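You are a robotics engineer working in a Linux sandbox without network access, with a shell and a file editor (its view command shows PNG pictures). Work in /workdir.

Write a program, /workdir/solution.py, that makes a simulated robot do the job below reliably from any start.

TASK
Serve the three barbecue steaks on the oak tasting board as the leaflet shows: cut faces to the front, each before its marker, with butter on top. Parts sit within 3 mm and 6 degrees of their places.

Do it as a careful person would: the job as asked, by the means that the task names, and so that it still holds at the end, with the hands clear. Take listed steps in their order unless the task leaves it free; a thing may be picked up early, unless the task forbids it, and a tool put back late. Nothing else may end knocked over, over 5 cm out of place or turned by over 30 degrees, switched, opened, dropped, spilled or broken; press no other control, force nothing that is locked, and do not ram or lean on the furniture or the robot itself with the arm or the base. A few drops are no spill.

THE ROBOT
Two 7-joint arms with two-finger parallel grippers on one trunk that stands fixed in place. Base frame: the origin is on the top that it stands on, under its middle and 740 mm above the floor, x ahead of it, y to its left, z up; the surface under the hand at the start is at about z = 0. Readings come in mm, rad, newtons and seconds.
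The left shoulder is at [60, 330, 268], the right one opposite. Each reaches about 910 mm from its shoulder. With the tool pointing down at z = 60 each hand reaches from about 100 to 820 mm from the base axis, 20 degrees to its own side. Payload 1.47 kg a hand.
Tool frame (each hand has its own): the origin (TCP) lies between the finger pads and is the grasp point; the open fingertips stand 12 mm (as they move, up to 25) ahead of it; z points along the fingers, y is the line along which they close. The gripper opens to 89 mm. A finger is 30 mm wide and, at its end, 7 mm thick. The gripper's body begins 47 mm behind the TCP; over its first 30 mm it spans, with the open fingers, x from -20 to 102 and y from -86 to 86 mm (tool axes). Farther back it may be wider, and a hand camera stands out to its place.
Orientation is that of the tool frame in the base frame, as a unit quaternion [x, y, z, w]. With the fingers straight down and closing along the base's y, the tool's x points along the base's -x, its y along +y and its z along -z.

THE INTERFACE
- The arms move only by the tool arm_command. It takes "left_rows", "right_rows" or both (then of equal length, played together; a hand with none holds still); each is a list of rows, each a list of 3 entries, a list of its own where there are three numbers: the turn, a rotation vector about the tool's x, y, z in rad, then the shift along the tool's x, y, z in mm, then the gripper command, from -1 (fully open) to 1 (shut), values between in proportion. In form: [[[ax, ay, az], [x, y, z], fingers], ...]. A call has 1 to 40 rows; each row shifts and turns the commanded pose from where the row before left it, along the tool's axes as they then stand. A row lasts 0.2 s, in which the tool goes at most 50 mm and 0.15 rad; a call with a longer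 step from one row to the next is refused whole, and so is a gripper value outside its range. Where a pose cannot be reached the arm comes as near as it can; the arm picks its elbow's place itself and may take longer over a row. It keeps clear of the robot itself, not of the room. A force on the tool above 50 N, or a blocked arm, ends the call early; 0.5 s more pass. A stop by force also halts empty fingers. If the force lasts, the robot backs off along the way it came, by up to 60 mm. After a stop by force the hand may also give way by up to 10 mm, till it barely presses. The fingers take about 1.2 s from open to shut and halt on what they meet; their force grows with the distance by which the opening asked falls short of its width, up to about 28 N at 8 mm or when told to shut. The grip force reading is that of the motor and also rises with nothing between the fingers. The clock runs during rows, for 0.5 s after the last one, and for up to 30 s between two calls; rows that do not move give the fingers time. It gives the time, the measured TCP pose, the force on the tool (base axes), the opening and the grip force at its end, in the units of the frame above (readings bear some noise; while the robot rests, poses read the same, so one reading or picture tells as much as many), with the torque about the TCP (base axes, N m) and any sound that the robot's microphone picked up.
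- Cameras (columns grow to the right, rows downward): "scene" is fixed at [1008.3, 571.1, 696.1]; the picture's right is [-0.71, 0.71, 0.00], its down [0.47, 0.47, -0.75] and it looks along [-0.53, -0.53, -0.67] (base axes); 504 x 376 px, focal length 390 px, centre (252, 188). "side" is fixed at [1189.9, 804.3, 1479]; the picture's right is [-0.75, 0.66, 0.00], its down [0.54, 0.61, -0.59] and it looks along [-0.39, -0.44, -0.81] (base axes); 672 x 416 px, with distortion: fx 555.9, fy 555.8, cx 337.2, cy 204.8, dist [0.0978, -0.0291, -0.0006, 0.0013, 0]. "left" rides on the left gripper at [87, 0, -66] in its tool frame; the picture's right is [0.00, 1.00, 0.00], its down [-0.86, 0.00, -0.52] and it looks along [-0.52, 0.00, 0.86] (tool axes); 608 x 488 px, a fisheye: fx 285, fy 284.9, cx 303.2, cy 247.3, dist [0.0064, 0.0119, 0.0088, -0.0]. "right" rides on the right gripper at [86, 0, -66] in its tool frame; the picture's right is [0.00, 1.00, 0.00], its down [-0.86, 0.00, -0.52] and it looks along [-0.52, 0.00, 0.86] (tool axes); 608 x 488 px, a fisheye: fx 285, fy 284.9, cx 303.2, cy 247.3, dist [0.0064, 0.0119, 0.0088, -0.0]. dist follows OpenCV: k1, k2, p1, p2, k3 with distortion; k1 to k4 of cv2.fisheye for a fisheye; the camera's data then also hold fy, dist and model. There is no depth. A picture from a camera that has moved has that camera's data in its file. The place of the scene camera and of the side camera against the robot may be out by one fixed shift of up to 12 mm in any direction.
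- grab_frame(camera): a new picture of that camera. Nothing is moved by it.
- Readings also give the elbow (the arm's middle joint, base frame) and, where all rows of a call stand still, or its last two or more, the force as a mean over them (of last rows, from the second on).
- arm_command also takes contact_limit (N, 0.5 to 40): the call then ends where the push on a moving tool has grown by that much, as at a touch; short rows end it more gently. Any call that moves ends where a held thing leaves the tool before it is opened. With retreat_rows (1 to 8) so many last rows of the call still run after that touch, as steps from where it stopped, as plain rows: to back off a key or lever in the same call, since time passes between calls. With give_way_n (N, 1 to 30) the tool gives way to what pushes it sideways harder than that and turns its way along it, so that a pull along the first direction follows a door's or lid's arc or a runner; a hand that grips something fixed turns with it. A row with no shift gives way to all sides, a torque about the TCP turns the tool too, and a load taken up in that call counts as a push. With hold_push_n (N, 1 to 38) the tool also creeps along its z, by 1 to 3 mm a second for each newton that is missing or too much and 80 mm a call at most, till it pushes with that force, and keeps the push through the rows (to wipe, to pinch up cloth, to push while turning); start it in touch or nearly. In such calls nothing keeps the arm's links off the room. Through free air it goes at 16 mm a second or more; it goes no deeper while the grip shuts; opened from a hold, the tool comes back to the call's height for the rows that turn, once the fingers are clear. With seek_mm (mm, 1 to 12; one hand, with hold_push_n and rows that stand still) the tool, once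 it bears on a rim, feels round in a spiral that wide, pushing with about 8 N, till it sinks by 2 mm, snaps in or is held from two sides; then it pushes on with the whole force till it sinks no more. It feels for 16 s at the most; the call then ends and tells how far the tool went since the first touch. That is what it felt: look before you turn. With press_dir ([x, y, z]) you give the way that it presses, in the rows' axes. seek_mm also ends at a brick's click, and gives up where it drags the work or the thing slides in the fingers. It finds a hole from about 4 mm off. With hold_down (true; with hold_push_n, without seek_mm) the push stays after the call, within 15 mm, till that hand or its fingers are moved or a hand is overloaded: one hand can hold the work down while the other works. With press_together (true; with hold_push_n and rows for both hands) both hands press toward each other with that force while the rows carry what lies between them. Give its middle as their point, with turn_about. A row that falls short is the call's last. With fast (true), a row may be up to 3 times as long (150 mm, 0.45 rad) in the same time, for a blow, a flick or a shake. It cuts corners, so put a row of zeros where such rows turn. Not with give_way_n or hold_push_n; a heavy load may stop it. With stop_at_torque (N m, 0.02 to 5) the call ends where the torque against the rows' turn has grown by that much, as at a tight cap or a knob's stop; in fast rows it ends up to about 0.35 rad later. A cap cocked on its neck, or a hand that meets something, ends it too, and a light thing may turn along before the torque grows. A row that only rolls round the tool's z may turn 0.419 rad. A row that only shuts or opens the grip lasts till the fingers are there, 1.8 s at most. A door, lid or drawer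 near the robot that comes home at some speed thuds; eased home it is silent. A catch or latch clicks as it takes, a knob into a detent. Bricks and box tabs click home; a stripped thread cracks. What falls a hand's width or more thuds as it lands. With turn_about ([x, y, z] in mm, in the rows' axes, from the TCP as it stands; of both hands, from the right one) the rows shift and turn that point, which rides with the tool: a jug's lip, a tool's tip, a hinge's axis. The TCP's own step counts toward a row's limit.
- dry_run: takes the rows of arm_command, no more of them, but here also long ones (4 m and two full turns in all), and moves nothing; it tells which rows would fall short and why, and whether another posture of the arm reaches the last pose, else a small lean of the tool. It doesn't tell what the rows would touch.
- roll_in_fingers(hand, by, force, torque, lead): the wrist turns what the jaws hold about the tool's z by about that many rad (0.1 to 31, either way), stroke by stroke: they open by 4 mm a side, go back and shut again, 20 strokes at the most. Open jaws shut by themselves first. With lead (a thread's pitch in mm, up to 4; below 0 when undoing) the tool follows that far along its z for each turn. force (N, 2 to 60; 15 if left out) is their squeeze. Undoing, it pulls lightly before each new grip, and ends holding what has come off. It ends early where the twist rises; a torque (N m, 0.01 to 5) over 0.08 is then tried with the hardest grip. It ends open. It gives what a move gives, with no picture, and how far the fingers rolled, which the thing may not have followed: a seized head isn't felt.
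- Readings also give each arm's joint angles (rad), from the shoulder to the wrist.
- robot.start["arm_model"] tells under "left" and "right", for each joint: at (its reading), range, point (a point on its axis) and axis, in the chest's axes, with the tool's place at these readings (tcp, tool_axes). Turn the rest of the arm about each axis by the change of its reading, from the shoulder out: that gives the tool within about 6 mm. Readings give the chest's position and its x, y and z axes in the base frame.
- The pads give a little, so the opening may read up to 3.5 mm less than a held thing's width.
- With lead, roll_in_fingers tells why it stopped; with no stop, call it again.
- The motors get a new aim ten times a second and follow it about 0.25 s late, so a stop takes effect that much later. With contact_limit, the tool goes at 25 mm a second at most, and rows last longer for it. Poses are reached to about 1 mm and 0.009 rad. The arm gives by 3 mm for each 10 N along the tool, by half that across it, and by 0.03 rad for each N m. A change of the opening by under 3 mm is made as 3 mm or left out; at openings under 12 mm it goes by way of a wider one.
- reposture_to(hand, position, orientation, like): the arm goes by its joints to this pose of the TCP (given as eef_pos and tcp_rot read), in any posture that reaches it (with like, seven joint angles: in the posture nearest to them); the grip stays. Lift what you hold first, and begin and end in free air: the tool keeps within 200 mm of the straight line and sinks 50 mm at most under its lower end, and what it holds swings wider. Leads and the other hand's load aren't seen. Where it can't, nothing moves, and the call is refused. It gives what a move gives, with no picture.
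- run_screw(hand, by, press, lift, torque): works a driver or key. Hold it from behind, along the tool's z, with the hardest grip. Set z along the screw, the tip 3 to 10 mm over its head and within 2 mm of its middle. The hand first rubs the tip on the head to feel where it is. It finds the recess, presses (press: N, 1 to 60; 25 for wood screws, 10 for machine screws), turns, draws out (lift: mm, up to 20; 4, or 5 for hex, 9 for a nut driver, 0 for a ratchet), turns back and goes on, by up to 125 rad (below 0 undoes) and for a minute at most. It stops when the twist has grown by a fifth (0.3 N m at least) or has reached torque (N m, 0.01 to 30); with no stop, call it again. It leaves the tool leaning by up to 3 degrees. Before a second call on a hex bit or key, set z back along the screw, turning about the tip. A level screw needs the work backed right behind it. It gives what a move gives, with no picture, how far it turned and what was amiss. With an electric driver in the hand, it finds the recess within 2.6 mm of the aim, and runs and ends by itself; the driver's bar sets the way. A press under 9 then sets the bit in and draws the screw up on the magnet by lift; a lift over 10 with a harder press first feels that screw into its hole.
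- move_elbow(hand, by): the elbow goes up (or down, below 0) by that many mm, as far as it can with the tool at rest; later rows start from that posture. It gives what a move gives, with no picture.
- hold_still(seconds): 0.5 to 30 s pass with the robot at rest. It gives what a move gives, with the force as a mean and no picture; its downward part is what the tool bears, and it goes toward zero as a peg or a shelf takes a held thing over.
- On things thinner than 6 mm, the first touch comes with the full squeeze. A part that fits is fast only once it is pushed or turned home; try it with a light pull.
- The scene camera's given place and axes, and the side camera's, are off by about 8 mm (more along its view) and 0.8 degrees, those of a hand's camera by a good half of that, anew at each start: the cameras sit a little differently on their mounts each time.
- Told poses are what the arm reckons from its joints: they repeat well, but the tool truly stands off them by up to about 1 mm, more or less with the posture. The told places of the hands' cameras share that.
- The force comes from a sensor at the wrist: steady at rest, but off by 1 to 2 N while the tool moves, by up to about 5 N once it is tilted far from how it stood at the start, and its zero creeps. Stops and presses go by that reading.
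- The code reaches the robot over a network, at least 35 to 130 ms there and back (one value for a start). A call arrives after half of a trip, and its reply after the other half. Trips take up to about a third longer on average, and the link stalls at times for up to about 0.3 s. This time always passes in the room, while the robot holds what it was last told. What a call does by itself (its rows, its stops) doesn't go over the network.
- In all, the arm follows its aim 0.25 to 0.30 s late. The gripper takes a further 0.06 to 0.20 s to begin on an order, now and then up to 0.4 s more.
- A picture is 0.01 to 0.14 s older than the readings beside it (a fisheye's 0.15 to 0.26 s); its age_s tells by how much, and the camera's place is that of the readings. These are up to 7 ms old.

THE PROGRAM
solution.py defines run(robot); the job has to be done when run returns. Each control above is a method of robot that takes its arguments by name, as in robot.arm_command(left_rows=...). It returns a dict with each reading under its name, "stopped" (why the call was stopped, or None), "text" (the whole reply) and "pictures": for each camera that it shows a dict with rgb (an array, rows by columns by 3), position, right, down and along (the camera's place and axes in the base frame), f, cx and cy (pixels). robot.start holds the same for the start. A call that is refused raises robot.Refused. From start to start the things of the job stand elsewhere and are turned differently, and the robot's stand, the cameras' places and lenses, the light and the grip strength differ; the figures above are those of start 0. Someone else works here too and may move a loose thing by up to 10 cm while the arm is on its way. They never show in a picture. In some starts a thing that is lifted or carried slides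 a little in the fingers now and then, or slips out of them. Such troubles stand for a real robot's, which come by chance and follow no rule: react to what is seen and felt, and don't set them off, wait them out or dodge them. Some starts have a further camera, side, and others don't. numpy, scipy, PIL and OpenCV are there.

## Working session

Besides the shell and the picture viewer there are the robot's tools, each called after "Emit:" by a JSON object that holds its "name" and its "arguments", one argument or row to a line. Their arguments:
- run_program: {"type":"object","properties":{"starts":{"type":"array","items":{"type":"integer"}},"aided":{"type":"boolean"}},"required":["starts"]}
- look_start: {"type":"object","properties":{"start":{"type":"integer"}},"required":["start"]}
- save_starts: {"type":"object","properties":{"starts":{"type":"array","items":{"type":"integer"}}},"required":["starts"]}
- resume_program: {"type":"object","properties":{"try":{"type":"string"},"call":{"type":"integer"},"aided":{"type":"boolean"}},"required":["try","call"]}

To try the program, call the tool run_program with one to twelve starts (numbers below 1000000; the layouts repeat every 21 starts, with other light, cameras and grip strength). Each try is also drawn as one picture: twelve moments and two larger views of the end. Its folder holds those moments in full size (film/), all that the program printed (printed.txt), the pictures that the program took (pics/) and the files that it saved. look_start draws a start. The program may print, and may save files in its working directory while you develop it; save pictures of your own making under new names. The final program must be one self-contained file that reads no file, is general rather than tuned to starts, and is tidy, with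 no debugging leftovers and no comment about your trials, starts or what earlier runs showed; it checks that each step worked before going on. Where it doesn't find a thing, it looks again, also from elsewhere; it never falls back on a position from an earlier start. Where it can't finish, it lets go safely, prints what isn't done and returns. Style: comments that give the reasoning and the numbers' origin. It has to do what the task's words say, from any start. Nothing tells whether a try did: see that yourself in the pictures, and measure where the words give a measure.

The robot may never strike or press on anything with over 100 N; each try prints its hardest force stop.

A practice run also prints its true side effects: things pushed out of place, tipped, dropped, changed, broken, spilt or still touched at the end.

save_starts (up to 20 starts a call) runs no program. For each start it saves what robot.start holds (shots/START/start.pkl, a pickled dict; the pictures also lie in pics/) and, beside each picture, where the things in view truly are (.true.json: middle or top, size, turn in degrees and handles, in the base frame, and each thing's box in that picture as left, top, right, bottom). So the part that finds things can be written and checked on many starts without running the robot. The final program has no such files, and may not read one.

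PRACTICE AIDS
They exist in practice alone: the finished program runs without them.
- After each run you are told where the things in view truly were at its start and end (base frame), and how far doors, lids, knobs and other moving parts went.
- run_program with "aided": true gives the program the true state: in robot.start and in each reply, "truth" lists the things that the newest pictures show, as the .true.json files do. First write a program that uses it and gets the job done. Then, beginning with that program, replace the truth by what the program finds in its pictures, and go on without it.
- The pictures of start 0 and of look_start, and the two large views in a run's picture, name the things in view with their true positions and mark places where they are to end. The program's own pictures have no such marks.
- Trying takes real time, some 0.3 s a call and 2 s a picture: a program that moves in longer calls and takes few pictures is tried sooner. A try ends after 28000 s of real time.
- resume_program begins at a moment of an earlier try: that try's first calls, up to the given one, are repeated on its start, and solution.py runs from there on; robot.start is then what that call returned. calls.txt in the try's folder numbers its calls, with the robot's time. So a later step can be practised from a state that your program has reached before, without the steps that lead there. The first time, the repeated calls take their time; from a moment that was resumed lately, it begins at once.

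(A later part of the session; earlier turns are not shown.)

```bash
cd /workdir && sed -n 560,650p solution.py | grep -n -E "found|weight"; cat ends.py; tail -2 ends.txt; md5sum solution.py
```

```text
33:        self.found = (offsets[best] + 0.25 * np.clip((a - c) / np.minimum(a - 2 * b + c, -1e-6), -2, 2)) / self.scale
34:        self.weight = np.clip((b * peak[rows, best] - 3) / 10, 0, 1) * fitting[rows, best]
53:        points, normals, scale, found, weight = (np.concatenate([getattr(e, name) for e in edges])
54:                                                 for name in ("points", "normals", "scale", "found", "weight"))
60:            miss = found * scale - slopes @ step
61:            trust = weight / (1 + (miss / width) ** 2)
63:                                   slopes.T * trust @ (found * scale) - stiffness @ change)
66:        share = np.sum(weight * np.exp(-miss ** 2)) / (len(miss) + hidden / 3 + 10)  # a glimpse proves little
"""errors of the told true end positions; the board's rounded pose is refined, within its rounding, on the pocketed parts"""
import numpy as np,sys,itertools
K=['dish','steak','butter','marker','dip']; Yl=dict(dish=12,steak=12,butter=17,marker=86,dip=-74); Zl=dict(dish=24,steak=34,butter=55,marker=38,dip=30); C=[-122,-42,38]; ALL={k:[] for k in K}
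for l in open('/workdir/ends.txt'):
    w=l.split()
    if sys.argv[1:] and not int(sys.argv[1])<=int(w[0]): continue
    b=np.array(eval(w[1]),float); P=np.array([eval(x) for x in w[3:]],float)
    def errs(b):
        a=np.radians(b[3]); L=(P[:,:2]-b[:2])@np.array([[np.cos(a),-np.sin(a)],[np.sin(a),np.cos(a)]]); E=[]; used=set()
        for i,p in enumerate(L):
            k=K[i%5]; c=min(range(3),key=lambda j:abs(C[j]-p[0])) if k in('dish','butter') else i//5; used.add((k,c))
            f={'dish':180,'marker':180,'steak':360}.get(k); E.append([p[0]-C[c],p[1]-Yl[k],P[i,2]-Zl[k],abs((P[i,3]-b[3]+f/2)%f-f/2) if f else 0])
        assert len(used)==15; return np.array(E)
    g=np.linspace(-.5,.5,7); best=min((b+[x,y,0,t] for x in g for y in g for t in g),key=lambda b:(errs(b)[[0,4,5,9,10,14],:2]**2).sum()); E=errs(best); E0=errs(b)
    for i,e in enumerate(E): ALL[K[i%5]].append(e[:2])
    print(w[0],' '.join(f"{k} {np.linalg.norm(E[j::5,:3],axis=1).max():.1f}/{E[j::5,3].max():.0f}" for j,k in enumerate(K)),f'| unrefined worst {np.linalg.norm(E0[:,:3],axis=1).max():.1f}')
for k in K: print(k,'mean',np.mean(ALL[k],0).round(2),'sd',np.std(ALL[k],0).round(2))
319 476,-13,11,94 | 461,24,24,-87 472,-136,34,94 462,-57,55,0 398,-141,38,94 557,-131,30,0 471,-136,24,94 467,-56,34,94 467,-136,55,0 394,-60,38,-87 552,-51,30,0 466,-56,24,93 462,25,34,94 458,23,55,0 389,20,38,93 547,30,30,0
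320 536,-89,11,91 | 523,-52,24,91 527,-212,34,91 520,-131,55,0 453,-213,38,-89 612,-210,30,0 525,-131,24,91 525,-132,34,91 522,-212,55,0 451,-133,38,-89 610,-130,30,0 527,-212,24,91 523,-52,34,91 518,-51,55,0 450,-54,38,-89 609,-50,30,0
a342f0912a27ca66601af21becfbf910  solution.py
```

Emit:
{"name": "run_program", "arguments": {
  "starts": [340,341,342,343,344,345,346,347,348,349]
}}

```text
start 340: the program ran to its end; ended at 1379 s after 853 calls; force stops 0; side effects: none; picture: runs/033_start340/film.png
truly, at the start (base frame, mm): oak tasting board middle [476.0, -13.0, 11.0], turned 94.0 degrees; cast iron dish middle [508.0, -420.0, 18.0], turned 171.0 degrees; rare steak middle [550.0, 320.0, 24.0], turned 90.0 degrees; herb butter round middle [671.0, 232.0, 16.0], turned -19.0 degrees; rare marker middle [415.0, -240.0, 43.0], turned 90.0 degrees; barbecue sauce dip middle [625.0, -320.0, 25.0], turned 90.0 degrees; cast iron dish middle [512.0, -320.0, 18.0], turned 90.0 degrees; medium steak middle [550.0, 400.0, 24.0], turned 90.0 degrees; herb butter round middle [638.0, 356.0, 16.0], turned -14.0 degrees; medium marker middle [415.0, -400.0, 43.0], turned 90.0 degrees; chili flakes dip middle [625.0, -240.0, 25.0], turned 90.0 degrees; cast iron dish middle [512.0, -240.0, 18.0], turned 90.0 degrees; well done steak middle [550.0, 240.0, 24.0], turned 90.0 degrees; herb butter round middle [465.0, 393.0, 16.0], turned -82.0 degrees; well done marker middle [415.0, -320.0, 43.0], turned 90.0 degrees; horseradish dip middle [668.0, -477.0, 16.0], turned 126.0 degrees
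truly, at the end (base frame, mm): oak tasting board middle [476.0, -13.0, 11.0], turned 94.0 degrees; cast iron dish middle [462.0, 24.0, 24.0], turned -86.0 degrees; rare steak middle [471.0, -136.0, 34.0], turned 94.0 degrees; herb butter round middle [462.0, -57.0, 55.0], turned -58.0 degrees; rare marker middle [398.0, -140.0, 38.0], turned 94.0 degrees; barbecue sauce dip middle [558.0, -131.0, 30.0], turned 109.0 degrees; cast iron dish middle [472.0, -136.0, 24.0], turned 94.0 degrees; medium steak middle [467.0, -56.0, 34.0], turned 94.0 degrees; herb butter round middle [467.0, -136.0, 55.0], turned -66.0 degrees; medium marker middle [393.0, -60.0, 38.0], turned -86.0 degrees; chili flakes dip middle [552.0, -50.0, 30.0], turned 113.0 degrees; cast iron dish middle [467.0, -56.0, 24.0], turned 94.0 degrees; well done steak middle [462.0, 23.0, 34.0], turned 94.0 degrees; herb butter round middle [458.0, 22.0, 55.0], turned -118.0 degrees; well done marker middle [387.0, 19.0, 38.0], turned 94.0 degrees; horseradish dip middle [548.0, 29.0, 30.0], turned 169.0 degrees
Not in place: rare steak

start 341: the program ran to its end; ended at 1242 s after 804 calls; force stops 0; side effects: none; picture: runs/033_start341/film.png
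truly, at the start (base frame, mm): oak tasting board middle [536.0, -90.0, 11.0], turned 91.0 degrees; cast iron dish middle [559.0, -546.0, 17.0], turned -16.0 degrees; rare steak middle [550.0, 220.0, 24.0], turned 90.0 degrees; herb butter round middle [664.0, 142.0, 16.0], turned 107.0 degrees; rare marker middle [423.0, -341.0, 43.0], turned 91.0 degrees; barbecue sauce dip middle [615.0, -409.0, 25.0], turned 61.0 degrees; cast iron dish middle [521.0, -420.0, 18.0], turned 91.0 degrees; medium steak middle [550.0, 300.0, 24.0], turned 90.0 degrees; herb butter round middle [660.0, 293.0, 16.0], turned 159.0 degrees; medium marker middle [425.0, -501.0, 43.0], turned 91.0 degrees; chili flakes dip middle [633.0, -338.0, 25.0], turned 91.0 degrees; cast iron dish middle [520.0, -340.0, 18.0], turned 91.0 degrees; well done steak middle [550.0, 140.0, 24.0], turned 90.0 degrees; herb butter round middle [686.0, 205.0, 12.0], turned 10.0 degrees; well done marker middle [424.0, -421.0, 43.0], turned 91.0 degrees; horseradish dip middle [673.0, -512.0, 25.0], turned -35.0 degrees
truly, at the end (base frame, mm): oak tasting board middle [536.0, -90.0, 11.0], turned 91.0 degrees; cast iron dish middle [524.0, -52.0, 24.0], turned 91.0 degrees; rare steak middle [527.0, -211.0, 34.0], turned 91.0 degrees; herb butter round middle [520.0, -133.0, 55.0], turned 82.0 degrees; rare marker middle [453.0, -213.0, 38.0], turned -89.0 degrees; barbecue sauce dip middle [612.0, -210.0, 30.0], turned 84.0 degrees; cast iron dish middle [525.0, -132.0, 24.0], turned 91.0 degrees; medium steak middle [526.0, -131.0, 34.0], turned 91.0 degrees; herb butter round middle [522.0, -212.0, 55.0], turned 106.0 degrees; medium marker middle [452.0, -133.0, 38.0], turned -89.0 degrees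; chili flakes dip middle [610.0, -130.0, 30.0], turned 117.0 degrees; cast iron dish middle [527.0, -212.0, 24.0], turned 91.0 degrees; well done steak middle [523.0, -52.0, 34.0], turned 91.0 degrees; herb butter round middle [519.0, -52.0, 55.0], turned -49.0 degrees; well done marker middle [448.0, -53.0, 38.0], turned -89.0 degrees; horseradish dip middle [609.0, -50.0, 30.0], turned 4.0 degrees
the rare steak is not where it was
All parts are in their places.

start 342: the program ran to its end; ended at 1329 s after 866 calls; force stops 0; side effects: none; picture: runs/033_start342/film.png
truly, at the start (base frame, mm): oak tasting board middle [536.0, -14.0, 11.0], turned 90.0 degrees; cast iron dish middle [499.0, -478.0, 14.0], turned 141.0 degrees; rare steak middle [550.0, 320.0, 24.0], turned 90.0 degrees; herb butter round middle [673.0, 185.0, 12.0], turned 2.0 degrees; rare marker middle [415.0, -240.0, 43.0], turned 90.0 degrees; barbecue sauce dip middle [613.0, -348.0, 25.0], turned 15.0 degrees; cast iron dish middle [512.0, -320.0, 18.0], turned 90.0 degrees; medium steak middle [550.0, 400.0, 24.0], turned 90.0 degrees; herb butter round middle [590.0, 249.0, 16.0], turned -141.0 degrees; medium marker middle [415.0, -400.0, 43.0], turned 90.0 degrees; chili flakes dip middle [625.0, -240.0, 25.0], turned 90.0 degrees; cast iron dish middle [512.0, -240.0, 18.0], turned 90.0 degrees; well done steak middle [523.0, 240.0, 24.0], turned 9.0 degrees; herb butter round middle [635.0, 372.0, 16.0], turned 118.0 degrees; well done marker middle [415.0, -320.0, 43.0], turned 90.0 degrees; horseradish dip middle [658.0, -410.0, 25.0], turned -2.0 degrees
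truly, at the end (base frame, mm): oak tasting board middle [536.0, -14.0, 11.0], turned 90.0 degrees; cast iron dish middle [523.0, 24.0, 24.0], turned 90.0 degrees; rare steak middle [525.0, -137.0, 34.0], turned 91.0 degrees; herb butter round middle [520.0, 24.0, 55.0], turned 79.0 degrees; rare marker middle [451.0, -137.0, 38.0], turned 90.0 degrees; barbecue sauce dip middle [611.0, -136.0, 30.0], turned 36.0 degrees; cast iron dish middle [525.0, -136.0, 24.0], turned 90.0 degrees; medium steak middle [524.0, -57.0, 34.0], turned 91.0 degrees; herb butter round middle [520.0, -137.0, 55.0], turned -167.0 degrees; medium marker middle [450.0, -57.0, 38.0], turned -90.0 degrees; chili flakes dip middle [610.0, -55.0, 30.0], turned 99.0 degrees; cast iron dish middle [523.0, -57.0, 24.0], turned 90.0 degrees; well done steak middle [524.0, 23.0, 34.0], turned 91.0 degrees; herb butter round middle [520.0, -56.0, 55.0], turned 75.0 degrees; well done marker middle [448.0, 23.0, 38.0], turned 90.0 degrees; horseradish dip middle [610.0, 24.0, 30.0], turned 30.0 degrees
the butter slipped out of the fingers
All parts are in their places.

start 343: the program ran to its end; ended at 1192 s after 770 calls; force stops 0; side effects: none; picture: runs/033_start343/film.png
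truly, at the start (base frame, mm): oak tasting board middle [505.0, -9.0, 11.0], turned 16.0 degrees; cast iron dish middle [531.0, -419.0, 18.0], turned 1.0 degrees; rare steak middle [575.0, 309.0, 24.0], turned 90.0 degrees; herb butter round middle [646.0, 192.0, 16.0], turned -133.0 degrees; rare marker middle [416.0, -250.0, 43.0], turned 90.0 degrees; barbecue sauce dip middle [605.0, -345.0, 25.0], turned 98.0 degrees; cast iron dish middle [513.0, -329.0, 18.0], turned 90.0 degrees; medium steak middle [588.0, 402.0, 24.0], turned -52.0 degrees; herb butter round middle [683.0, 279.0, 16.0], turned -130.0 degrees; medium marker middle [416.0, -410.0, 43.0], turned 90.0 degrees; chili flakes dip middle [635.0, -275.0, 25.0], turned 13.0 degrees; cast iron dish middle [513.0, -249.0, 18.0], turned 90.0 degrees; well done steak middle [575.0, 229.0, 24.0], turned 90.0 degrees; herb butter round middle [511.0, 401.0, 16.0], turned 28.0 degrees; well done marker middle [416.0, -330.0, 43.0], turned 90.0 degrees; horseradish dip middle [697.0, -395.0, 21.0], turned -32.0 degrees
truly, at the end (base frame, mm): oak tasting board middle [505.0, -9.0, 11.0], turned 16.0 degrees; cast iron dish middle [461.0, -9.0, 24.0], turned -164.0 degrees; rare steak middle [385.0, -32.0, 34.0], turned 11.0 degrees; herb butter round middle [384.0, -26.0, 55.0], turned -172.0 degrees; rare marker middle [365.0, 41.0, 38.0], turned 16.0 degrees; barbecue sauce dip middle [408.0, -112.0, 30.0], turned -179.0 degrees; cast iron dish middle [539.0, 13.0, 24.0], turned -164.0 degrees; medium steak middle [462.0, -9.0, 34.0], turned 16.0 degrees; herb butter round middle [462.0, -4.0, 55.0], turned -163.0 degrees; medium marker middle [442.0, 63.0, 38.0], turned -164.0 degrees; chili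 flakes dip middle [485.0, -91.0, 30.0], turned 90.0 degrees; cast iron dish middle [385.0, -30.0, 24.0], turned -164.0 degrees; well done steak middle [538.0, 13.0, 34.0], turned 16.0 degrees; herb butter round middle [538.0, 18.0, 55.0], turned -161.0 degrees; well done marker middle [519.0, 83.0, 38.0], turned 16.0 degrees; horseradish dip middle [562.0, -70.0, 30.0], turned 43.0 degrees
the rare steak slipped out of the fingers
All parts are in their places.

start 344: the program ran to its end; ended at 1280 s after 815 calls; force stops 0; side effects: none; picture: runs/033_start344/film.png
truly, at the start (base frame, mm): oak tasting board middle [488.0, 0.0, 11.0], turned 92.0 degrees; cast iron dish middle [500.0, -454.0, 16.0], turned -5.0 degrees; rare steak middle [550.0, 320.0, 24.0], turned 90.0 degrees; herb butter round middle [649.0, 192.0, 11.0], turned 7.0 degrees; rare marker middle [415.0, -240.0, 43.0], turned 90.0 degrees; barbecue sauce dip middle [625.0, -320.0, 25.0], turned 90.0 degrees; cast iron dish middle [512.0, -320.0, 18.0], turned 90.0 degrees; medium steak middle [550.0, 400.0, 24.0], turned 90.0 degrees; herb butter round middle [688.0, 332.0, 12.0], turned -49.0 degrees; medium marker middle [415.0, -400.0, 43.0], turned 90.0 degrees; chili flakes dip middle [625.0, -240.0, 25.0], turned 90.0 degrees; cast iron dish middle [512.0, -240.0, 18.0], turned 90.0 degrees; well done steak middle [550.0, 240.0, 24.0], turned 90.0 degrees; herb butter round middle [649.0, 384.0, 16.0], turned -41.0 degrees; well done marker middle [415.0, -320.0, 43.0], turned 90.0 degrees; horseradish dip middle [581.0, -399.0, 25.0], turned -26.0 degrees
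truly, at the end (base frame, mm): oak tasting board middle [488.0, 0.0, 11.0], turned 92.0 degrees; cast iron dish middle [475.0, 38.0, 24.0], turned 92.0 degrees; rare steak middle [481.0, -122.0, 34.0], turned 92.0 degrees; herb butter round middle [472.0, -43.0, 55.0], turned 44.0 degrees; rare marker middle [405.0, -125.0, 38.0], turned 92.0 degrees; barbecue sauce dip middle [567.0, -119.0, 30.0], turned 107.0 degrees; cast iron dish middle [481.0, -122.0, 24.0], turned 92.0 degrees; medium steak middle [478.0, -41.0, 34.0], turned 92.0 degrees; herb butter round middle [471.0, 37.0, 55.0], turned -11.0 degrees; medium marker middle [404.0, -45.0, 38.0], turned -88.0 degrees; chili flakes dip middle [563.0, -39.0, 30.0], turned 102.0 degrees; cast iron dish middle [478.0, -42.0, 24.0], turned 92.0 degrees; well done steak middle [475.0, 37.0, 34.0], turned 92.0 degrees; herb butter round middle [476.0, -123.0, 55.0], turned -105.0 degrees; well done marker middle [399.0, 34.0, 38.0], turned 92.0 degrees; horseradish dip middle [561.0, 41.0, 30.0], turned 25.0 degrees
All parts are in their places.

start 345: the program ran to its end; ended at 1379 s after 858 calls; force stops 0; side effects: none; picture: runs/033_start345/film.png
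truly, at the start (base frame, mm): oak tasting board middle [516.0, 1.0, 11.0], turned 87.0 degrees; cast iron dish middle [497.0, -479.0, 14.0], turned -156.0 degrees; rare steak middle [550.0, 320.0, 24.0], turned 90.0 degrees; herb butter round middle [672.0, 185.0, 7.0], turned -32.0 degrees; rare marker middle [415.0, -240.0, 43.0], turned 90.0 degrees; barbecue sauce dip middle [607.0, -339.0, 25.0], turned -99.0 degrees; cast iron dish middle [512.0, -320.0, 18.0], turned 90.0 degrees; medium steak middle [550.0, 400.0, 24.0], turned 90.0 degrees; herb butter round middle [436.0, 318.0, 16.0], turned 109.0 degrees; medium marker middle [415.0, -400.0, 43.0], turned 90.0 degrees; chili flakes dip middle [601.0, -246.0, 25.0], turned 111.0 degrees; cast iron dish middle [512.0, -240.0, 18.0], turned 90.0 degrees; well done steak middle [550.0, 240.0, 24.0], turned 90.0 degrees; herb butter round middle [468.0, 387.0, 16.0], turned -157.0 degrees; well done marker middle [415.0, -320.0, 43.0], turned 90.0 degrees; horseradish dip middle [692.0, -233.0, 21.0], turned 76.0 degrees
truly, at the end (base frame, mm): oak tasting board middle [516.0, 1.0, 11.0], turned 87.0 degrees; cast iron dish middle [506.0, 40.0, 24.0], turned 86.0 degrees; rare steak middle [497.0, -120.0, 34.0], turned 87.0 degrees; herb butter round middle [497.0, -41.0, 55.0], turned 19.0 degrees; rare marker middle [423.0, -116.0, 38.0], turned 86.0 degrees; barbecue sauce dip middle [582.0, -124.0, 30.0], turned -83.0 degrees; cast iron dish middle [497.0, -120.0, 24.0], turned 86.0 degrees; medium steak middle [502.0, -40.0, 34.0], turned 87.0 degrees; herb butter round middle [491.0, -119.0, 55.0], turned 71.0 degrees; medium marker middle [428.0, -35.0, 38.0], turned -94.0 degrees; chili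 flakes dip middle [587.0, -44.0, 30.0], turned 129.0 degrees; cast iron dish middle [501.0, -40.0, 24.0], turned 86.0 degrees; well done steak middle [505.0, 39.0, 34.0], turned 87.0 degrees; herb butter round middle [502.0, 40.0, 55.0], turned 178.0 degrees; well done marker middle [432.0, 45.0, 38.0], turned 86.0 degrees; horseradish dip middle [591.0, 35.0, 30.0], turned 103.0 degrees
the dish slipped out of the fingers
the well steak slipped out of the fingers
Not in place: bottle

start 346: the program ran to its end; ended at 4816 s after 2973 calls; force stops 0; side effects: none; picture: runs/033_start346/film.png
truly, at the start (base frame, mm): oak tasting board middle [543.0, 14.0, 11.0], turned 91.0 degrees; cast iron dish middle [512.0, -400.0, 18.0], turned 90.0 degrees; rare steak middle [550.0, 320.0, 24.0], turned 90.0 degrees; herb butter round middle [471.0, 240.0, 16.0], turned 79.0 degrees; rare marker middle [415.0, -240.0, 43.0], turned 90.0 degrees; barbecue sauce dip middle [625.0, -320.0, 25.0], turned 90.0 degrees; cast iron dish middle [480.0, -325.0, 18.0], turned -84.0 degrees; medium steak middle [550.0, 400.0, 24.0], turned 90.0 degrees; herb butter round middle [452.0, 357.0, 16.0], turned -114.0 degrees; medium marker middle [415.0, -400.0, 43.0], turned 90.0 degrees; chili flakes dip middle [643.0, -386.0, 25.0], turned -88.0 degrees; cast iron dish middle [512.0, -240.0, 18.0], turned 90.0 degrees; well done steak middle [550.0, 240.0, 24.0], turned 90.0 degrees; herb butter round middle [621.0, 368.0, 16.0], turned 38.0 degrees; well done marker middle [415.0, -320.0, 43.0], turned 90.0 degrees; horseradish dip middle [637.0, -479.0, 16.0], turned -2.0 degrees
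truly, at the end (base frame, mm): oak tasting board middle [540.0, 9.0, 11.0], turned 90.0 degrees; cast iron dish middle [528.0, 47.0, 24.0], turned 90.0 degrees; rare steak middle [528.0, -113.0, 34.0], turned 90.0 degrees; herb butter round middle [523.0, -114.0, 55.0], turned 64.0 degrees; rare marker middle [455.0, -114.0, 38.0], turned 90.0 degrees; barbecue sauce dip middle [614.0, -113.0, 30.0], turned 134.0 degrees; cast iron dish middle [528.0, -33.0, 24.0], turned 90.0 degrees; medium steak middle [528.0, -33.0, 34.0], turned 90.0 degrees; herb butter round middle [523.0, 46.0, 55.0], turned -103.0 degrees; medium marker middle [454.0, -33.0, 38.0], turned -90.0 degrees; chili flakes dip middle [615.0, -33.0, 30.0], turned -52.0 degrees; cast iron dish middle [528.0, -113.0, 24.0], turned 90.0 degrees; well done steak middle [529.0, 47.0, 34.0], turned 90.0 degrees; herb butter round middle [524.0, -33.0, 55.0], turned -34.0 degrees; well done marker middle [456.0, 46.0, 38.0], turned 90.0 degrees; horseradish dip middle [615.0, 47.0, 30.0], turned 32.0 degrees
the dish slipped out of the fingers
the butter slipped out of the fingers
there is no way to move the dish
there is no way to move the dish
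there is no way to move the dish
there is no way to move the dish
there is no way to move the dish
there is no way to move the dish
there is no way to move the dish
there is no way to move the dish
there is no way to move the dish
there is no way to move the dish
the mill slipped out of the fingers
there is no way to move the dish
there is no way to move the dish
there is no way to move the dish
there is no way to move the dish
there is no way to move the dish
there is no way to move the dish
the mill slipped out of the fingers
the mill slipped out of the fingers
the mill slipped out of the fingers
Not in place: well marker

start 347: the program ran to its end; ended at 9019 s after 4752 calls; force stops 0; side effects: none; picture: runs/033_start347/film.png
truly, at the start (base frame, mm): oak tasting board middle [507.0, -6.0, 11.0], turned 85.0 degrees; cast iron dish middle [526.0, -403.0, 18.0], turned 87.0 degrees; rare steak middle [568.0, 313.0, 24.0], turned 96.0 degrees; herb butter round middle [688.0, 240.0, 11.0], turned 45.0 degrees; rare marker middle [436.0, -238.0, 43.0], turned 87.0 degrees; barbecue sauce dip middle [643.0, -328.0, 25.0], turned 87.0 degrees; cast iron dish middle [530.0, -323.0, 18.0], turned 87.0 degrees; medium steak middle [550.0, 400.0, 24.0], turned 90.0 degrees; herb butter round middle [481.0, 281.0, 16.0], turned -27.0 degrees; medium marker middle [429.0, -398.0, 43.0], turned 87.0 degrees; chili flakes dip middle [646.0, -248.0, 25.0], turned 87.0 degrees; cast iron dish middle [516.0, -238.0, 18.0], turned 103.0 degrees; well done steak middle [550.0, 240.0, 24.0], turned 90.0 degrees; herb butter round middle [469.0, 415.0, 16.0], turned 87.0 degrees; well done marker middle [433.0, -318.0, 43.0], turned 87.0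 degrees; horseradish dip middle [651.0, -435.0, 25.0], turned 165.0 degrees
truly, at the end (base frame, mm): oak tasting board middle [507.0, -6.0, 11.0], turned 85.0 degrees; cast iron dish middle [498.0, 33.0, 28.0], turned -95.0 degrees; rare steak middle [485.0, -127.0, 34.0], turned 85.0 degrees; herb butter round middle [513.0, 39.0, 22.0], turned -123.0 degrees; rare marker middle [411.0, -120.0, 38.0], turned 85.0 degrees; barbecue sauce dip middle [570.0, -134.0, 30.0], turned 104.0 degrees; cast iron dish middle [492.0, -47.0, 24.0], turned 85.0 degrees; medium steak middle [492.0, -47.0, 34.0], turned 85.0 degrees; herb butter round middle [480.0, -126.0, 55.0], turned -60.0 degrees; medium marker middle [417.0, -41.0, 38.0], turned -95.0 degrees; chili flakes dip middle [577.0, -53.0, 30.0], turned 116.0 degrees; cast iron dish middle [484.0, -127.0, 24.0], turned 85.0 degrees; well done steak middle [554.0, -291.0, 24.0], turned 119.0 degrees; herb butter round middle [487.0, -47.0, 55.0], turned 33.0 degrees; well done marker middle [425.0, 39.0, 38.0], turned 85.0 degrees; horseradish dip middle [583.0, 25.0, 30.0], turned -145.0 degrees
teak did not go down to its place
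the well steak did not go down to its place
the well steak was set down again
the well steak slipped out of the fingers
the well steak did not go down to its place
the well steak did not go down to its place
the well steak did not go down to its place
the well steak was set down again
the well steak did not go down to its place
the well steak did not go down to its place
the well steak did not go down to its place
the well steak was set down again
the well steak did not go down to its place
the well steak did not go down to its place
the well steak did not go down to its place
the well steak was set down again
the well steak did not go down to its place
the well steak did not go down to its place
the well steak did not go down to its place
the well steak was set down again
the well steak slipped out of the fingers
the well steak did not go down to its place
the well steak did not go down to its place
the well steak did not go down to its place
the well steak was set down again
the well steak did not go down to its place
the well steak did not go down to its place
the well steak did not go down to its place
the well steak was set down again
the mill is not where it was
the well steak did not go down to its place
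the well steak did not go down to its place
the well steak did not go down to its place
the well steak was set down again
the well steak slipped out of the fingers
the well steak did not go down to its place
the well steak did not go down to its place
the well steak did not go down to its place
the well steak was set down again
the well steak did not go down to its place
the well steak did not go down to its place
the well steak did not go down to its place
the well steak was set down again
the well steak did not go down to its place
the well steak did not go down to its place
the well steak did not go down to its place
the well steak was set down again
the well steak did not go down to its place
the well steak did not go down to its place
the well steak did not go down to its place
the well steak was set down again
the well steak slipped out of the fingers
the well steak did not go down to its place
the well steak did not go down to its place
the well steak did not go down to its place
the well steak was set down again
the well steak did not go down to its place
the well steak did not go down to its place
the well steak did not go down to its place
the well steak was set down again
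Not in place: well steak, butter

start 348: the program ran to its end; ended at 1637 s after 943 calls; force stops 0; side effects: none; picture: runs/033_start348/film.png
truly, at the start (base frame, mm): oak tasting board middle [540.0, -6.0, 11.0], turned 88.0 degrees; cast iron dish middle [492.0, -448.0, 17.0], turned -125.0 degrees; rare steak middle [550.0, 320.0, 24.0], turned 90.0 degrees; herb butter round middle [647.0, 439.0, 16.0], turned -78.0 degrees; rare marker middle [415.0, -240.0, 43.0], turned 90.0 degrees; barbecue sauce dip middle [625.0, -320.0, 25.0], turned 90.0 degrees; cast iron dish middle [512.0, -320.0, 18.0], turned 90.0 degrees; medium steak middle [550.0, 400.0, 24.0], turned 90.0 degrees; herb butter round middle [440.0, 323.0, 16.0], turned 116.0 degrees; medium marker middle [415.0, -400.0, 43.0], turned 90.0 degrees; chili flakes dip middle [597.0, -258.0, 25.0], turned -76.0 degrees; cast iron dish middle [512.0, -240.0, 18.0], turned 90.0 degrees; well done steak middle [550.0, 240.0, 24.0], turned 90.0 degrees; herb butter round middle [690.0, 297.0, 11.0], turned 80.0 degrees; well done marker middle [415.0, -320.0, 43.0], turned 90.0 degrees; horseradish dip middle [600.0, -475.0, 16.0], turned -115.0 degrees
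truly, at the end (base frame, mm): oak tasting board middle [540.0, -6.0, 11.0], turned 88.0 degrees; cast iron dish middle [530.0, 33.0, 24.0], turned -92.0 degrees; rare steak middle [524.0, -127.0, 34.0], turned 88.0 degrees; herb butter round middle [518.0, -127.0, 55.0], turned -137.0 degrees; rare marker middle [448.0, -125.0, 38.0], turned 88.0 degrees; barbecue sauce dip middle [609.0, -130.0, 30.0], turned 123.0 degrees; cast iron dish middle [524.0, -127.0, 24.0], turned 88.0 degrees; medium steak middle [527.0, -48.0, 34.0], turned 88.0 degrees; herb butter round middle [522.0, -48.0, 55.0], turned 160.0 degrees; medium marker middle [453.0, -44.0, 38.0], turned -93.0 degrees; chili flakes dip middle [613.0, -51.0, 30.0], turned -70.0 degrees; cast iron dish middle [527.0, -47.0, 24.0], turned 88.0 degrees; well done steak middle [530.0, 33.0, 34.0], turned 88.0 degrees; herb butter round middle [526.0, 32.0, 55.0], turned 45.0 degrees; well done marker middle [455.0, 35.0, 38.0], turned 88.0 degrees; horseradish dip middle [616.0, 30.0, 30.0], turned -69.0 degrees
the butter slipped out of the fingers
the bottle did not go down to its place
the bottle did not go down to its place
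the bottle did not go down to its place
the bottle was set down again
it found no way there; nothing moved
All parts are in their places.

start 349: the program ran to its end; ended at 1378 s after 896 calls; force stops 0; side effects: none; picture: runs/033_start349/film.png
truly, at the start (base frame, mm): oak tasting board middle [535.0, -3.0, 11.0], turned 94.0 degrees; cast iron dish middle [512.0, -400.0, 18.0], turned 90.0 degrees; rare steak middle [550.0, 320.0, 24.0], turned 90.0 degrees; herb butter round middle [675.0, 221.0, 16.0], turned -124.0 degrees; rare marker middle [415.0, -240.0, 43.0], turned 90.0 degrees; barbecue sauce dip middle [641.0, -323.0, 25.0], turned -73.0 degrees; cast iron dish middle [512.0, -320.0, 18.0], turned 90.0 degrees; medium steak middle [550.0, 400.0, 24.0], turned 90.0 degrees; herb butter round middle [450.0, 352.0, 16.0], turned 101.0 degrees; medium marker middle [415.0, -400.0, 43.0], turned 90.0 degrees; chili flakes dip middle [644.0, -249.0, 25.0], turned 80.0 degrees; cast iron dish middle [512.0, -240.0, 18.0], turned 90.0 degrees; well done steak middle [550.0, 240.0, 24.0], turned 90.0 degrees; herb butter round middle [354.0, 302.0, 7.0], turned -20.0 degrees; well done marker middle [415.0, -320.0, 43.0], turned 90.0 degrees; horseradish dip middle [600.0, -475.0, 16.0], turned 91.0 degrees
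truly, at the end (base frame, mm): oak tasting board middle [535.0, -3.0, 11.0], turned 94.0 degrees; cast iron dish middle [526.0, -46.0, 24.0], turned 93.0 degrees; rare steak middle [530.0, -125.0, 34.0], turned 94.0 degrees; herb butter round middle [526.0, -126.0, 55.0], turned -146.0 degrees; rare marker middle [457.0, -130.0, 38.0], turned 94.0 degrees; barbecue sauce dip middle [617.0, -120.0, 30.0], turned -64.0 degrees; cast iron dish middle [531.0, -125.0, 24.0], turned 94.0 degrees; medium steak middle [526.0, -46.0, 34.0], turned 93.0 degrees; herb butter round middle [520.0, -46.0, 55.0], turned 123.0 degrees; medium marker middle [452.0, -51.0, 38.0], turned -86.0 degrees; chili flakes dip middle [611.0, -40.0, 30.0], turned 103.0 degrees; cast iron dish middle [520.0, 34.0, 24.0], turned 94.0 degrees; well done steak middle [520.0, 34.0, 34.0], turned 94.0 degrees; herb butter round middle [516.0, 33.0, 55.0], turned -35.0 degrees; well done marker middle [447.0, 30.0, 38.0], turned 94.0 degrees; horseradish dip middle [606.0, 39.0, 30.0], turned 137.0 degrees
the dish is not where it was
All parts are in their places.
```

```bash
cd /workdir && md5sum solution.py && cat >> ends.txt <<'EOF'
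340 476,-13,11,94 | 462,24,24,-86 471,-136,34,94 462,-57,55,0 398,-140,38,94 558,-131,30,0 472,-136,24,94 467,-56,34,94 467,-136,55,0 393,-60,38,-86 552,-50,30,0 467,-56,24,94 462,23,34,94 458,22,55,0 387,19,38,94 548,29,30,0
341 536,-90,11,91 | 524,-52,24,91 527,-211,34,91 520,-133,55,0 453,-213,38,-89 612,-210,30,0 525,-132,24,91 526,-131,34,91 522,-212,55,0 452,-133,38,-89 610,-130,30,0 527,-212,24,91 523,-52,34,91 519,-52,55,0 448,-53,38,-89 609,-50,30,0
342 536,-14,11,90 | 523,24,24,90 525,-137,34,91 520,24,55,0 451,-137,38,90 611,-136,30,0 525,-136,24,90 524,-57,34,91 520,-137,55,0 450,-57,38,-90 610,-55,30,0 523,-57,24,90 524,23,34,91 520,-56,55,0 448,23,38,90 610,24,30,0
343 505,-9,11,16 | 461,-9,24,-164 385,-32,34,11 384,-26,55,0 365,41,38,16 408,-112,30,0 539,13,24,-164 462,-9,34,16 462,-4,55,0 442,63,38,-164 485,-91,30,0 385,-30,24,-164 538,13,34,16 538,18,55,0 519,83,38,16 562,-70,30,0
344 488,0,11,92 | 475,38,24,92 481,-122,34,92 472,-43,55,0 405,-125,38,92 567,-119,30,0 481,-122,24,92 478,-41,34,92 471,37,55,0 404,-45,38,-88 563,-39,30,0 478,-42,24,92 475,37,34,92 476,-123,55,0 399,34,38,92 561,41,30,0
345 516,1,11,87 | 506,40,24,86 497,-120,34,87 497,-41,55,0 423,-116,38,86 582,-124,30,0 497,-120,24,86 502,-40,34,87 491,-119,55,0 428,-35,38,-94 587,-44,30,0 501,-40,24,86 505,39,34,87 502,40,55,0 432,45,38,86 591,35,30,0
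346 540,9,11,90 | 528,47,24,90 528,-113,34,90 523,-114,55,0 455,-114,38,90 614,-113,30,0 528,-33,24,90 528,-33,34,90 523,46,55,0 454,-33,38,-90 615,-33,30,0 528,-113,24,90 529,47,34,90 524,-33,55,0 456,46,38,90 615,47,30,0
348 540,-6,11,88 | 530,33,24,-92 524,-127,34,88 518,-127,55,0 448,-125,38,88 609,-130,30,0 524,-127,24,88 527,-48,34,88 522,-48,55,0 453,-44,38,-93 613,-51,30,0 527,-47,24,88 530,33,34,88 526,32,55,0 455,35,38,88 616,30,30,0
349 535,-3,11,94 | 526,-46,24,93 530,-125,34,94 526,-126,55,0 457,-130,38,94 617,-120,30,0 531,-125,24,94 526,-46,34,93 520,-46,55,0 452,-51,38,-86 611,-40,30,0 520,34,24,94 520,34,34,94 516,33,55,0 447,30,38,94 606,39,30,0
EOF
export OMP_NUM_THREADS=1 OPENBLAS_NUM_THREADS=1; python ends.py 340; for s in 340 345 346 347 348; do echo == $s; ls runs/033_start$s; ls runs/033_start$s/pics | wc -l; head -c 1800 runs/033_start$s/printed.txt | uniq -c; done; cat tall.py; cat endpic.py
```

```text
a342f0912a27ca66601af21becfbf910  solution.py
340 dish 0.3/0 steak 0.9/0 butter 1.8/0 marker 1.2/0 dip 1.1/0 | unrefined worst 2.4
341 dish 0.8/0 steak 1.5/0 butter 1.0/0 marker 1.3/0 dip 0.9/0 | unrefined worst 1.7
342 dish 1.2/0 steak 0.9/0 butter 1.7/0 marker 1.3/0 dip 0.7/0 | unrefined worst 2.2
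343 dish 1.1/0 steak 2.3/4 butter 1.6/0 marker 1.4/0 dip 0.6/0 | unrefined worst 2.1
344 dish 0.2/0 steak 1.1/0 butter 1.3/0 marker 2.2/0 dip 0.9/0 | unrefined worst 2.0
345 dish 0.4/1 steak 1.3/0 butter 1.7/0 marker 1.0/1 dip 0.8/0 | unrefined worst 1.9
346 dish 0.6/0 steak 0.4/0 butter 1.4/0 marker 2.0/0 dip 0.6/0 | unrefined worst 2.2
348 dish 0.5/0 steak 1.0/0 butter 1.5/0 marker 1.9/1 dip 0.6/0 | unrefined worst 1.8
349 dish 0.7/1 steak 1.2/1 butter 0.9/0 marker 1.1/0 dip 0.7/0 | unrefined worst 1.6
dish mean [-0.04 -0.06] sd [0.31 0.37]
steak mean [-0.17 -0.17] sd [0.56 0.63]
butter mean [-0.37 -0.35] sd [0.71 0.69]
marker mean [-0.1   0.11] sd [0.65 0.93]
dip mean [0.06 0.11] sd [0.36 0.42]
== 340
calls.txt
film
film.png
pics
printed.txt
solution.py
308
      1 Not in place: rare steak
== 345
calls.txt
film
film.png
pics
printed.txt
solution.py
318
      1 the dish slipped out of the fingers
      1 the well steak slipped out of the fingers
      1 Not in place: bottle
== 346
calls.txt
film
film.png
pics
printed.txt
solution.py
994
      1 the dish slipped out of the fingers
      1 the butter slipped out of the fingers
     10 there is no way to move the dish
      1 the mill slipped out of the fingers
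      6 there is no way to move the dish
      3 the mill slipped out of the fingers
      1 Not in place: well marker
== 347
calls.txt
film
film.png
pics
printed.txt
solution.py
1412
      1 the dish slipped out of the fingers
      1 there is no way to move the dish
      1 the dish is not where it was
      1 the rare steak slipped out of the fingers
      1 the butter slipped out of the fingers
      1 there is no way to move the butter
      3 the dish did not go down to its place
      1 the dish was set down again
      2 the dish slipped out of the fingers
      1 there is no way to move the dish
      3 the dish did not go down to its place
      1 the dish was set down again
      3 the dish did not go down to its place
      1 the dish was set down again
      1 the dish slipped out of the fingers
      1 there is no way to move the dish
      3 the dish did not go down to its place
      1 the dish was set down again
      3 the dish did not go down to its place
      1 the dish was set down again
      3 the dish did not go down to its place
      1 the dish was set down again
      3 the dish did not go down to its place
      1 the dish slipped out of the fingers
      1 there is no way to move the dish
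      1 the dish slipped out of the fingers
      1 the butter is not where it was
      1 there is no way to move the butter
      3 the dish did not go down to its place
      1 the dish was set down again
      3 the dish did not go down to its place
      1 the dish was set dow
== 348
calls.txt
film
film.png
pics
printed.txt
solution.py
302
      1 the butter slipped out of the fingers
      3 the bottle did not go down to its place
      1 the bottle was set down again
      1 it found no way there; nothing moved
      1 All parts are in their places.
"""free fits of bottle, mill and brush in the last four pictures of a run, in the board's frame"""
from rd import *
import json,types
from PIL import Image
ends={l.split()[0]:eval(l.split()[1]) for l in open('/workdir/ends.txt')}
for s in sys.argv[1:]:
    d=glob.glob(f'/workdir/runs/*_start{s}')[-1]; fs=sorted(glob.glob(d+'/pics/*.json'),key=lambda f:int(f.split('/')[-1].split('_')[0]))[-4:]; b=ends[s]
    B=Thing('board',BOARD,shift(b[0],b[1],0)@about(Z,b[3])); P=[Thing(p.kind.name,p.kind,B.pose@p.pose) for p in leaflet_places()]; T=[slab('table',oblong(1400,1400,0),-30,0),B]+P; V=[]
    for f in fs:
        j=json.load(open(f)); j['rgb']=np.array(Image.open(f[:-4]+'png').convert('RGB')); e=shift(*j['position']); e[:3,:3]=Rotation.from_matrix(np.array([j['right'],j['down'],j['along']]).T).as_matrix()
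        a=types.SimpleNamespace(pose=e@inv(MOUNT),load=None,opening=89,mount=MOUNT); v=View(j,a); v.balance(T)
        for _ in range(3):
            best=(0,None)
            for x,y in itertools.product((0,-8,8),repeat=2) if _==0 else [(0,0)]:
                g=Thing('board',BOARD,shift(x,y)@B.pose); sh=fit(g,[v],[t for t in T if t is not B],(8,8,6,1,1,1),(12,9,6,4,3,2,2) if _==0 else (3,2,2)); best=max(best,(sh,g.pose),key=lambda q:q[0])
            v.tool=B.pose@inv(best[1])@v.tool; v.hand.pose=v.tool
        if best[0]>.5: V.append(v)
    o=[]
    for t in P[15:]:
        g=Thing(t.name,t.shape,t.pose); sh=fit(g,V,[x for x in T if x is not t],(5,5,5,8,8,8),(6,4,3,2,2)); o.append(f'{t.name} {t.shape.off(g.pose,t.pose)[0]:.1f} mm {t.shape.off(g.pose,t.pose)[1]:.1f} deg ({sh:.2f})')
    print(s,len(V),'views:',' | '.join(o),flush=True)
import sys,glob,cv2,numpy as np
out=[]
for d in sys.argv[2:]:
    d=glob.glob(f'/workdir/runs/*_start{d}')[-1]; im=cv2.imread(sorted(glob.glob(d+'/film/*.png'))[-1]); h,w=im.shape[:2]
    im=cv2.resize(im[int(.22*h):int(.80*h),int(.2*w):int(.72*w)],(500,416),interpolation=cv2.INTER_CUBIC); cv2.putText(im,d[-3:],(4,18),0,.6,(0,255,255),2); out.append(im)
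while len(out)%3: out.append(out[0]*0)
cv2.imwrite(f'/workdir/v/{sys.argv[1]}.png',np.vstack([np.hstack(out[i:i+3]) for i in range(0,len(out),3)]))
```

```bash
cd /workdir; cat devtail.py; cat lg.py; cat ck.py
```

```text
# ---- dev only
import pickle as _pk, time as _tm, traceback as _tb
_DEV = dict(n=0, cook=None, robot=None, t0=_tm.time(), calls=0, sim=0, truth=[])
def _fmt(v):
    if isinstance(v, Thing): return v.name + ('@' + _fmt(v.pose) if v.pose is not None else '')
    if isinstance(v, np.ndarray) and v.shape == (4, 4): return '(' + _fmt(v[:3, 3]) + _fmt(np.degrees(turn_of(v))) + ')'
    if isinstance(v, np.ndarray): return '[' + ' '.join(f'{x:.1f}' for x in v.ravel()) + ']'
    if isinstance(v, View): return f'#{v.number}'
    if isinstance(v, (list, tuple)): return '[' + ', '.join(map(_fmt, v)) + ']'
    if isinstance(v, (float, np.floating)): return f'{v:.2f}'
    return str(v)
def _state():
    c = _DEV['cook']
    return dict(things=[(t.name, t.pose, t.shape.corners if t.name in ('table', 'cloth') else None) for t in c.things], mounts={a.side: a.mount for a in c.arms})
def _plain(v):
    return (v.name, v.pose) if isinstance(v, Thing) else v.number if isinstance(v, View) else [_plain(x) for x in v] if isinstance(v, (list, tuple)) else v
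def log(tag, **kw):
    with open('log.txt', 'a') as f: print(f"{_DEV['calls']} {_DEV['sim']:.0f}s {tag}", *[f'{k}={_fmt(v)}' for k, v in kw.items()], file=f)
    with open('events.pkl', 'ab') as f:
        _pk.dump(dict(tag=tag, call=_DEV['calls'], state=_state(), truth=_DEV['truth'], **{k: _plain(v) for k, v in kw.items()}), f)
class _Rec:
    def __init__(s, r): s.r = r; s.start = r.start; s.Refused = r.Refused
    def __getattr__(s, name):
        def call(**kw):
            rep = getattr(s.r, name)(**kw); _DEV['calls'] += 1; _DEV['sim'] = rep.get('time_s', _DEV['sim']); _DEV['truth'] = rep.get('truth', _DEV['truth'])
            _DEV['last'] = rep
            with open('calls.pkl', 'ab') as f: _pk.dump((name, kw, {k: v for k, v in rep.items() if k != 'pictures'}), f)
            if rep.get('stopped') and 'contact_limit' not in kw or 'sound' in rep.get('text', '').lower():
                with open('log.txt', 'a') as f: print(_DEV['calls'], 'REPLY', rep.get('stopped'), [l for l in rep['text'].splitlines() if 'sound' in l.lower()], file=f)
            return rep
        return call
_init = View.__init__
def _vinit(s, picture, arm):
    _init(s, picture, arm); s.number = _DEV['n']; _DEV['n'] += 1
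    p = {k: v for k, v in picture.items() if k != 'rgb'}
    with open('views.pkl', 'ab') as f: _pk.dump(dict(p, png=cv2.imencode('.png', s.rgb)[1], tool=arm.pose, side=arm.side, opening=arm.opening, call=_DEV['calls'], state=_state(), truth=_DEV['truth']), f)
View.__init__ = _vinit
_cinit = Cook.__init__
def _ci(s, robot): _DEV['cook'] = s; _cinit(s, robot)
Cook.__init__ = _ci
_run = run
def run(robot):
    _pk.dump({k: v for k, v in robot.start.items() if k != 'pictures'}, open('start.pkl', 'wb'))
    try: _run(_Rec(robot))
    except Exception: print('\n'.join(l[:140] for l in _tb.format_exc().splitlines() if '^^' not in l and '~~' not in l)[-900:])
    print(f"real {_tm.time() - _DEV['t0']:.0f}s cpu {_tm.process_time():.0f}s sim {_DEV['sim']:.0f}s calls {_DEV['calls']} pics {_DEV['n']}")
import os as _os, json as _js
if _os.path.exists('/workdir/drop.json'):
    _J = _js.load(open('/workdir/drop.json')); _todo = list(_J['drop']); _rng = np.random.default_rng(int(_tm.time() * 1000) % 99999)
    _lp = leaflet_places
    def _serve(s, place, _old=Cook.serve):
        if any(w in place.kind.name.split() for w in _J['only']): _old(s, place)
    def _served(s, place, _old=Cook.served):
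        return _old(s, place) if any(w in place.kind.name.split() for w in _J['only']) else True
    if _J["only"]: Cook.served = _served
    def _travel(s, up, across, down, _old=Arm.travel):
        if s.load and s.load.name in _todo and len(across) > 4:
            _todo.remove(s.load.name); s.fly(up + across[:int(len(across) * _rng.uniform(*_J['at']))]); w = s.asked
            if _J.get('tilt'):
                c = shift(*s.load.centre); ax = s.load.pose[:3, 1] if 'steak' in s.load.name else unit(_rng.normal(size=3) * [1, 1, 0]); a = _rng.uniform(*_J['tilt'])
                g = max((shift(z=_J['lift']) @ c @ about(ax, k * a) @ inv(c) @ s.aim for k in (1, -1)), key=lambda g: s.reaches(g) * 1000 + (g @ MOUNT)[2, 3]); s.glide(shift(z=_J['lift']) @ s.aim, 30); s.glide(g, 30)
            s.grip(min(89, s.opening + (40 if _J.get('tilt') else 14))); s.rise(20); s.grip(w); log('inject', thing=s.load); raise Trouble('injected drop')
        _old(s, up, across, down)
    Arm.travel = _travel
    _sl = list(_J.get('slide', []))
    def _pick(s, route, _old=Cook.pick):
        if route.thing.name in _sl and (lean(route.thing.pose) > 60 or route.thing.fallen):
            _sl.remove(route.thing.name); s.slide_out(route.thing); raise Trouble('injected slide')
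        _old(s, route)
    Cook.pick = _pick
    if _J.get('late'):
        def _complete(s, places, _old=Cook.complete):
            if len(places) < 18:
                for k in (5, 8): s.places[k].pose = shift(0, -4, 0) @ s.places[k].pose
            _old(s, places)
            if len(places) == 18:
                for k in (5, 8): s.places[k].pose = shift(0, 4, 0) @ s.places[k].pose
                log('late'); _old(s, places)
        Cook.complete = _complete
"""lg.py RUN tags [name-regex] [from-to]: compact log view"""
import sys,glob,re
d=glob.glob(f'/workdir/runs/{sys.argv[1]}')[0]; tags=sys.argv[2].split(','); pat=sys.argv[3] if len(sys.argv)>3 else ''; a,b=map(int,sys.argv[4].split('-')) if len(sys.argv)>4 else (0,1e9)
for l in open(d+'/log.txt'):
    w=l.split()
    if a<=int(w[0])<=b and (tags==['all'] or w[2] in tags or w[1] in tags) and re.search(pat,l):
        l=re.sub(r'-?0\.0\b','0',l.strip()); l=re.sub(r'held=\(.*?\) ','',l); l=re.sub(r' \d+s ',' ',l,count=1); l=re.sub(r'\[(#\d+), .*?(#\d+)\]',r'\1-\2',l)
        print(l[:260])
"""ck.py RUN...: worst final errors against the truth (aided runs), and where the board moved"""
from rd import *
P=leaflet_places(); ZC={'dish':24,'steak':34,'butter':55,'marker':38,'dip':30}
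for d in sorted(sum([glob.glob(f'runs/{a}*') for a in sys.argv[1:]],[])):
    E=many(d+'/events.pkl'); T=E[-1]['truth']; st=E[-1]['state']['things']; b=[x for x in T if 'board' in x['name']][0]
    seen=[p for n,p,c in st if n=='board'][0]; yaw=degrees(atan2(seen[1,0],seen[0,0])); B=shift(*b['centre'])@about(Z,yaw)@shift(z=-11); out={}
    for p in P[:15]:
        f=p.kind.name.split()[-1]; goal=moved(B,np.r_[p.pose[:2,3],ZC[f]]); t=true_of(T,p.kind.name,goal)
        if t is None: out[f]=(99,99); continue
        a=abs(degrees(wrapped(radians(t['yaw']-yaw)*max(p.kind.fold,1))))/max(p.kind.fold,1)*(p.kind.fold>0)
        out[f]=np.maximum(out.get(f,(0,0)),(norm(t['centre']-goal),np.hypot(a,t['tilt'])))
    mv=[]; last=None
    for e in E:
        b=[x for x in e['truth'] if 'board' in x['name']]
        if b:
            c=np.array(b[0]['centre'])
            if last is not None and norm(c-last)>1.5: mv.append(f"{e['call']}:{e['tag']}:{norm(c-last):.0f}")
            last=c
    print(d[5:],' '.join(f'{f} {v[0]:.1f}/{v[1]:.0f}' for f,v in out.items()),'board',mv)
```

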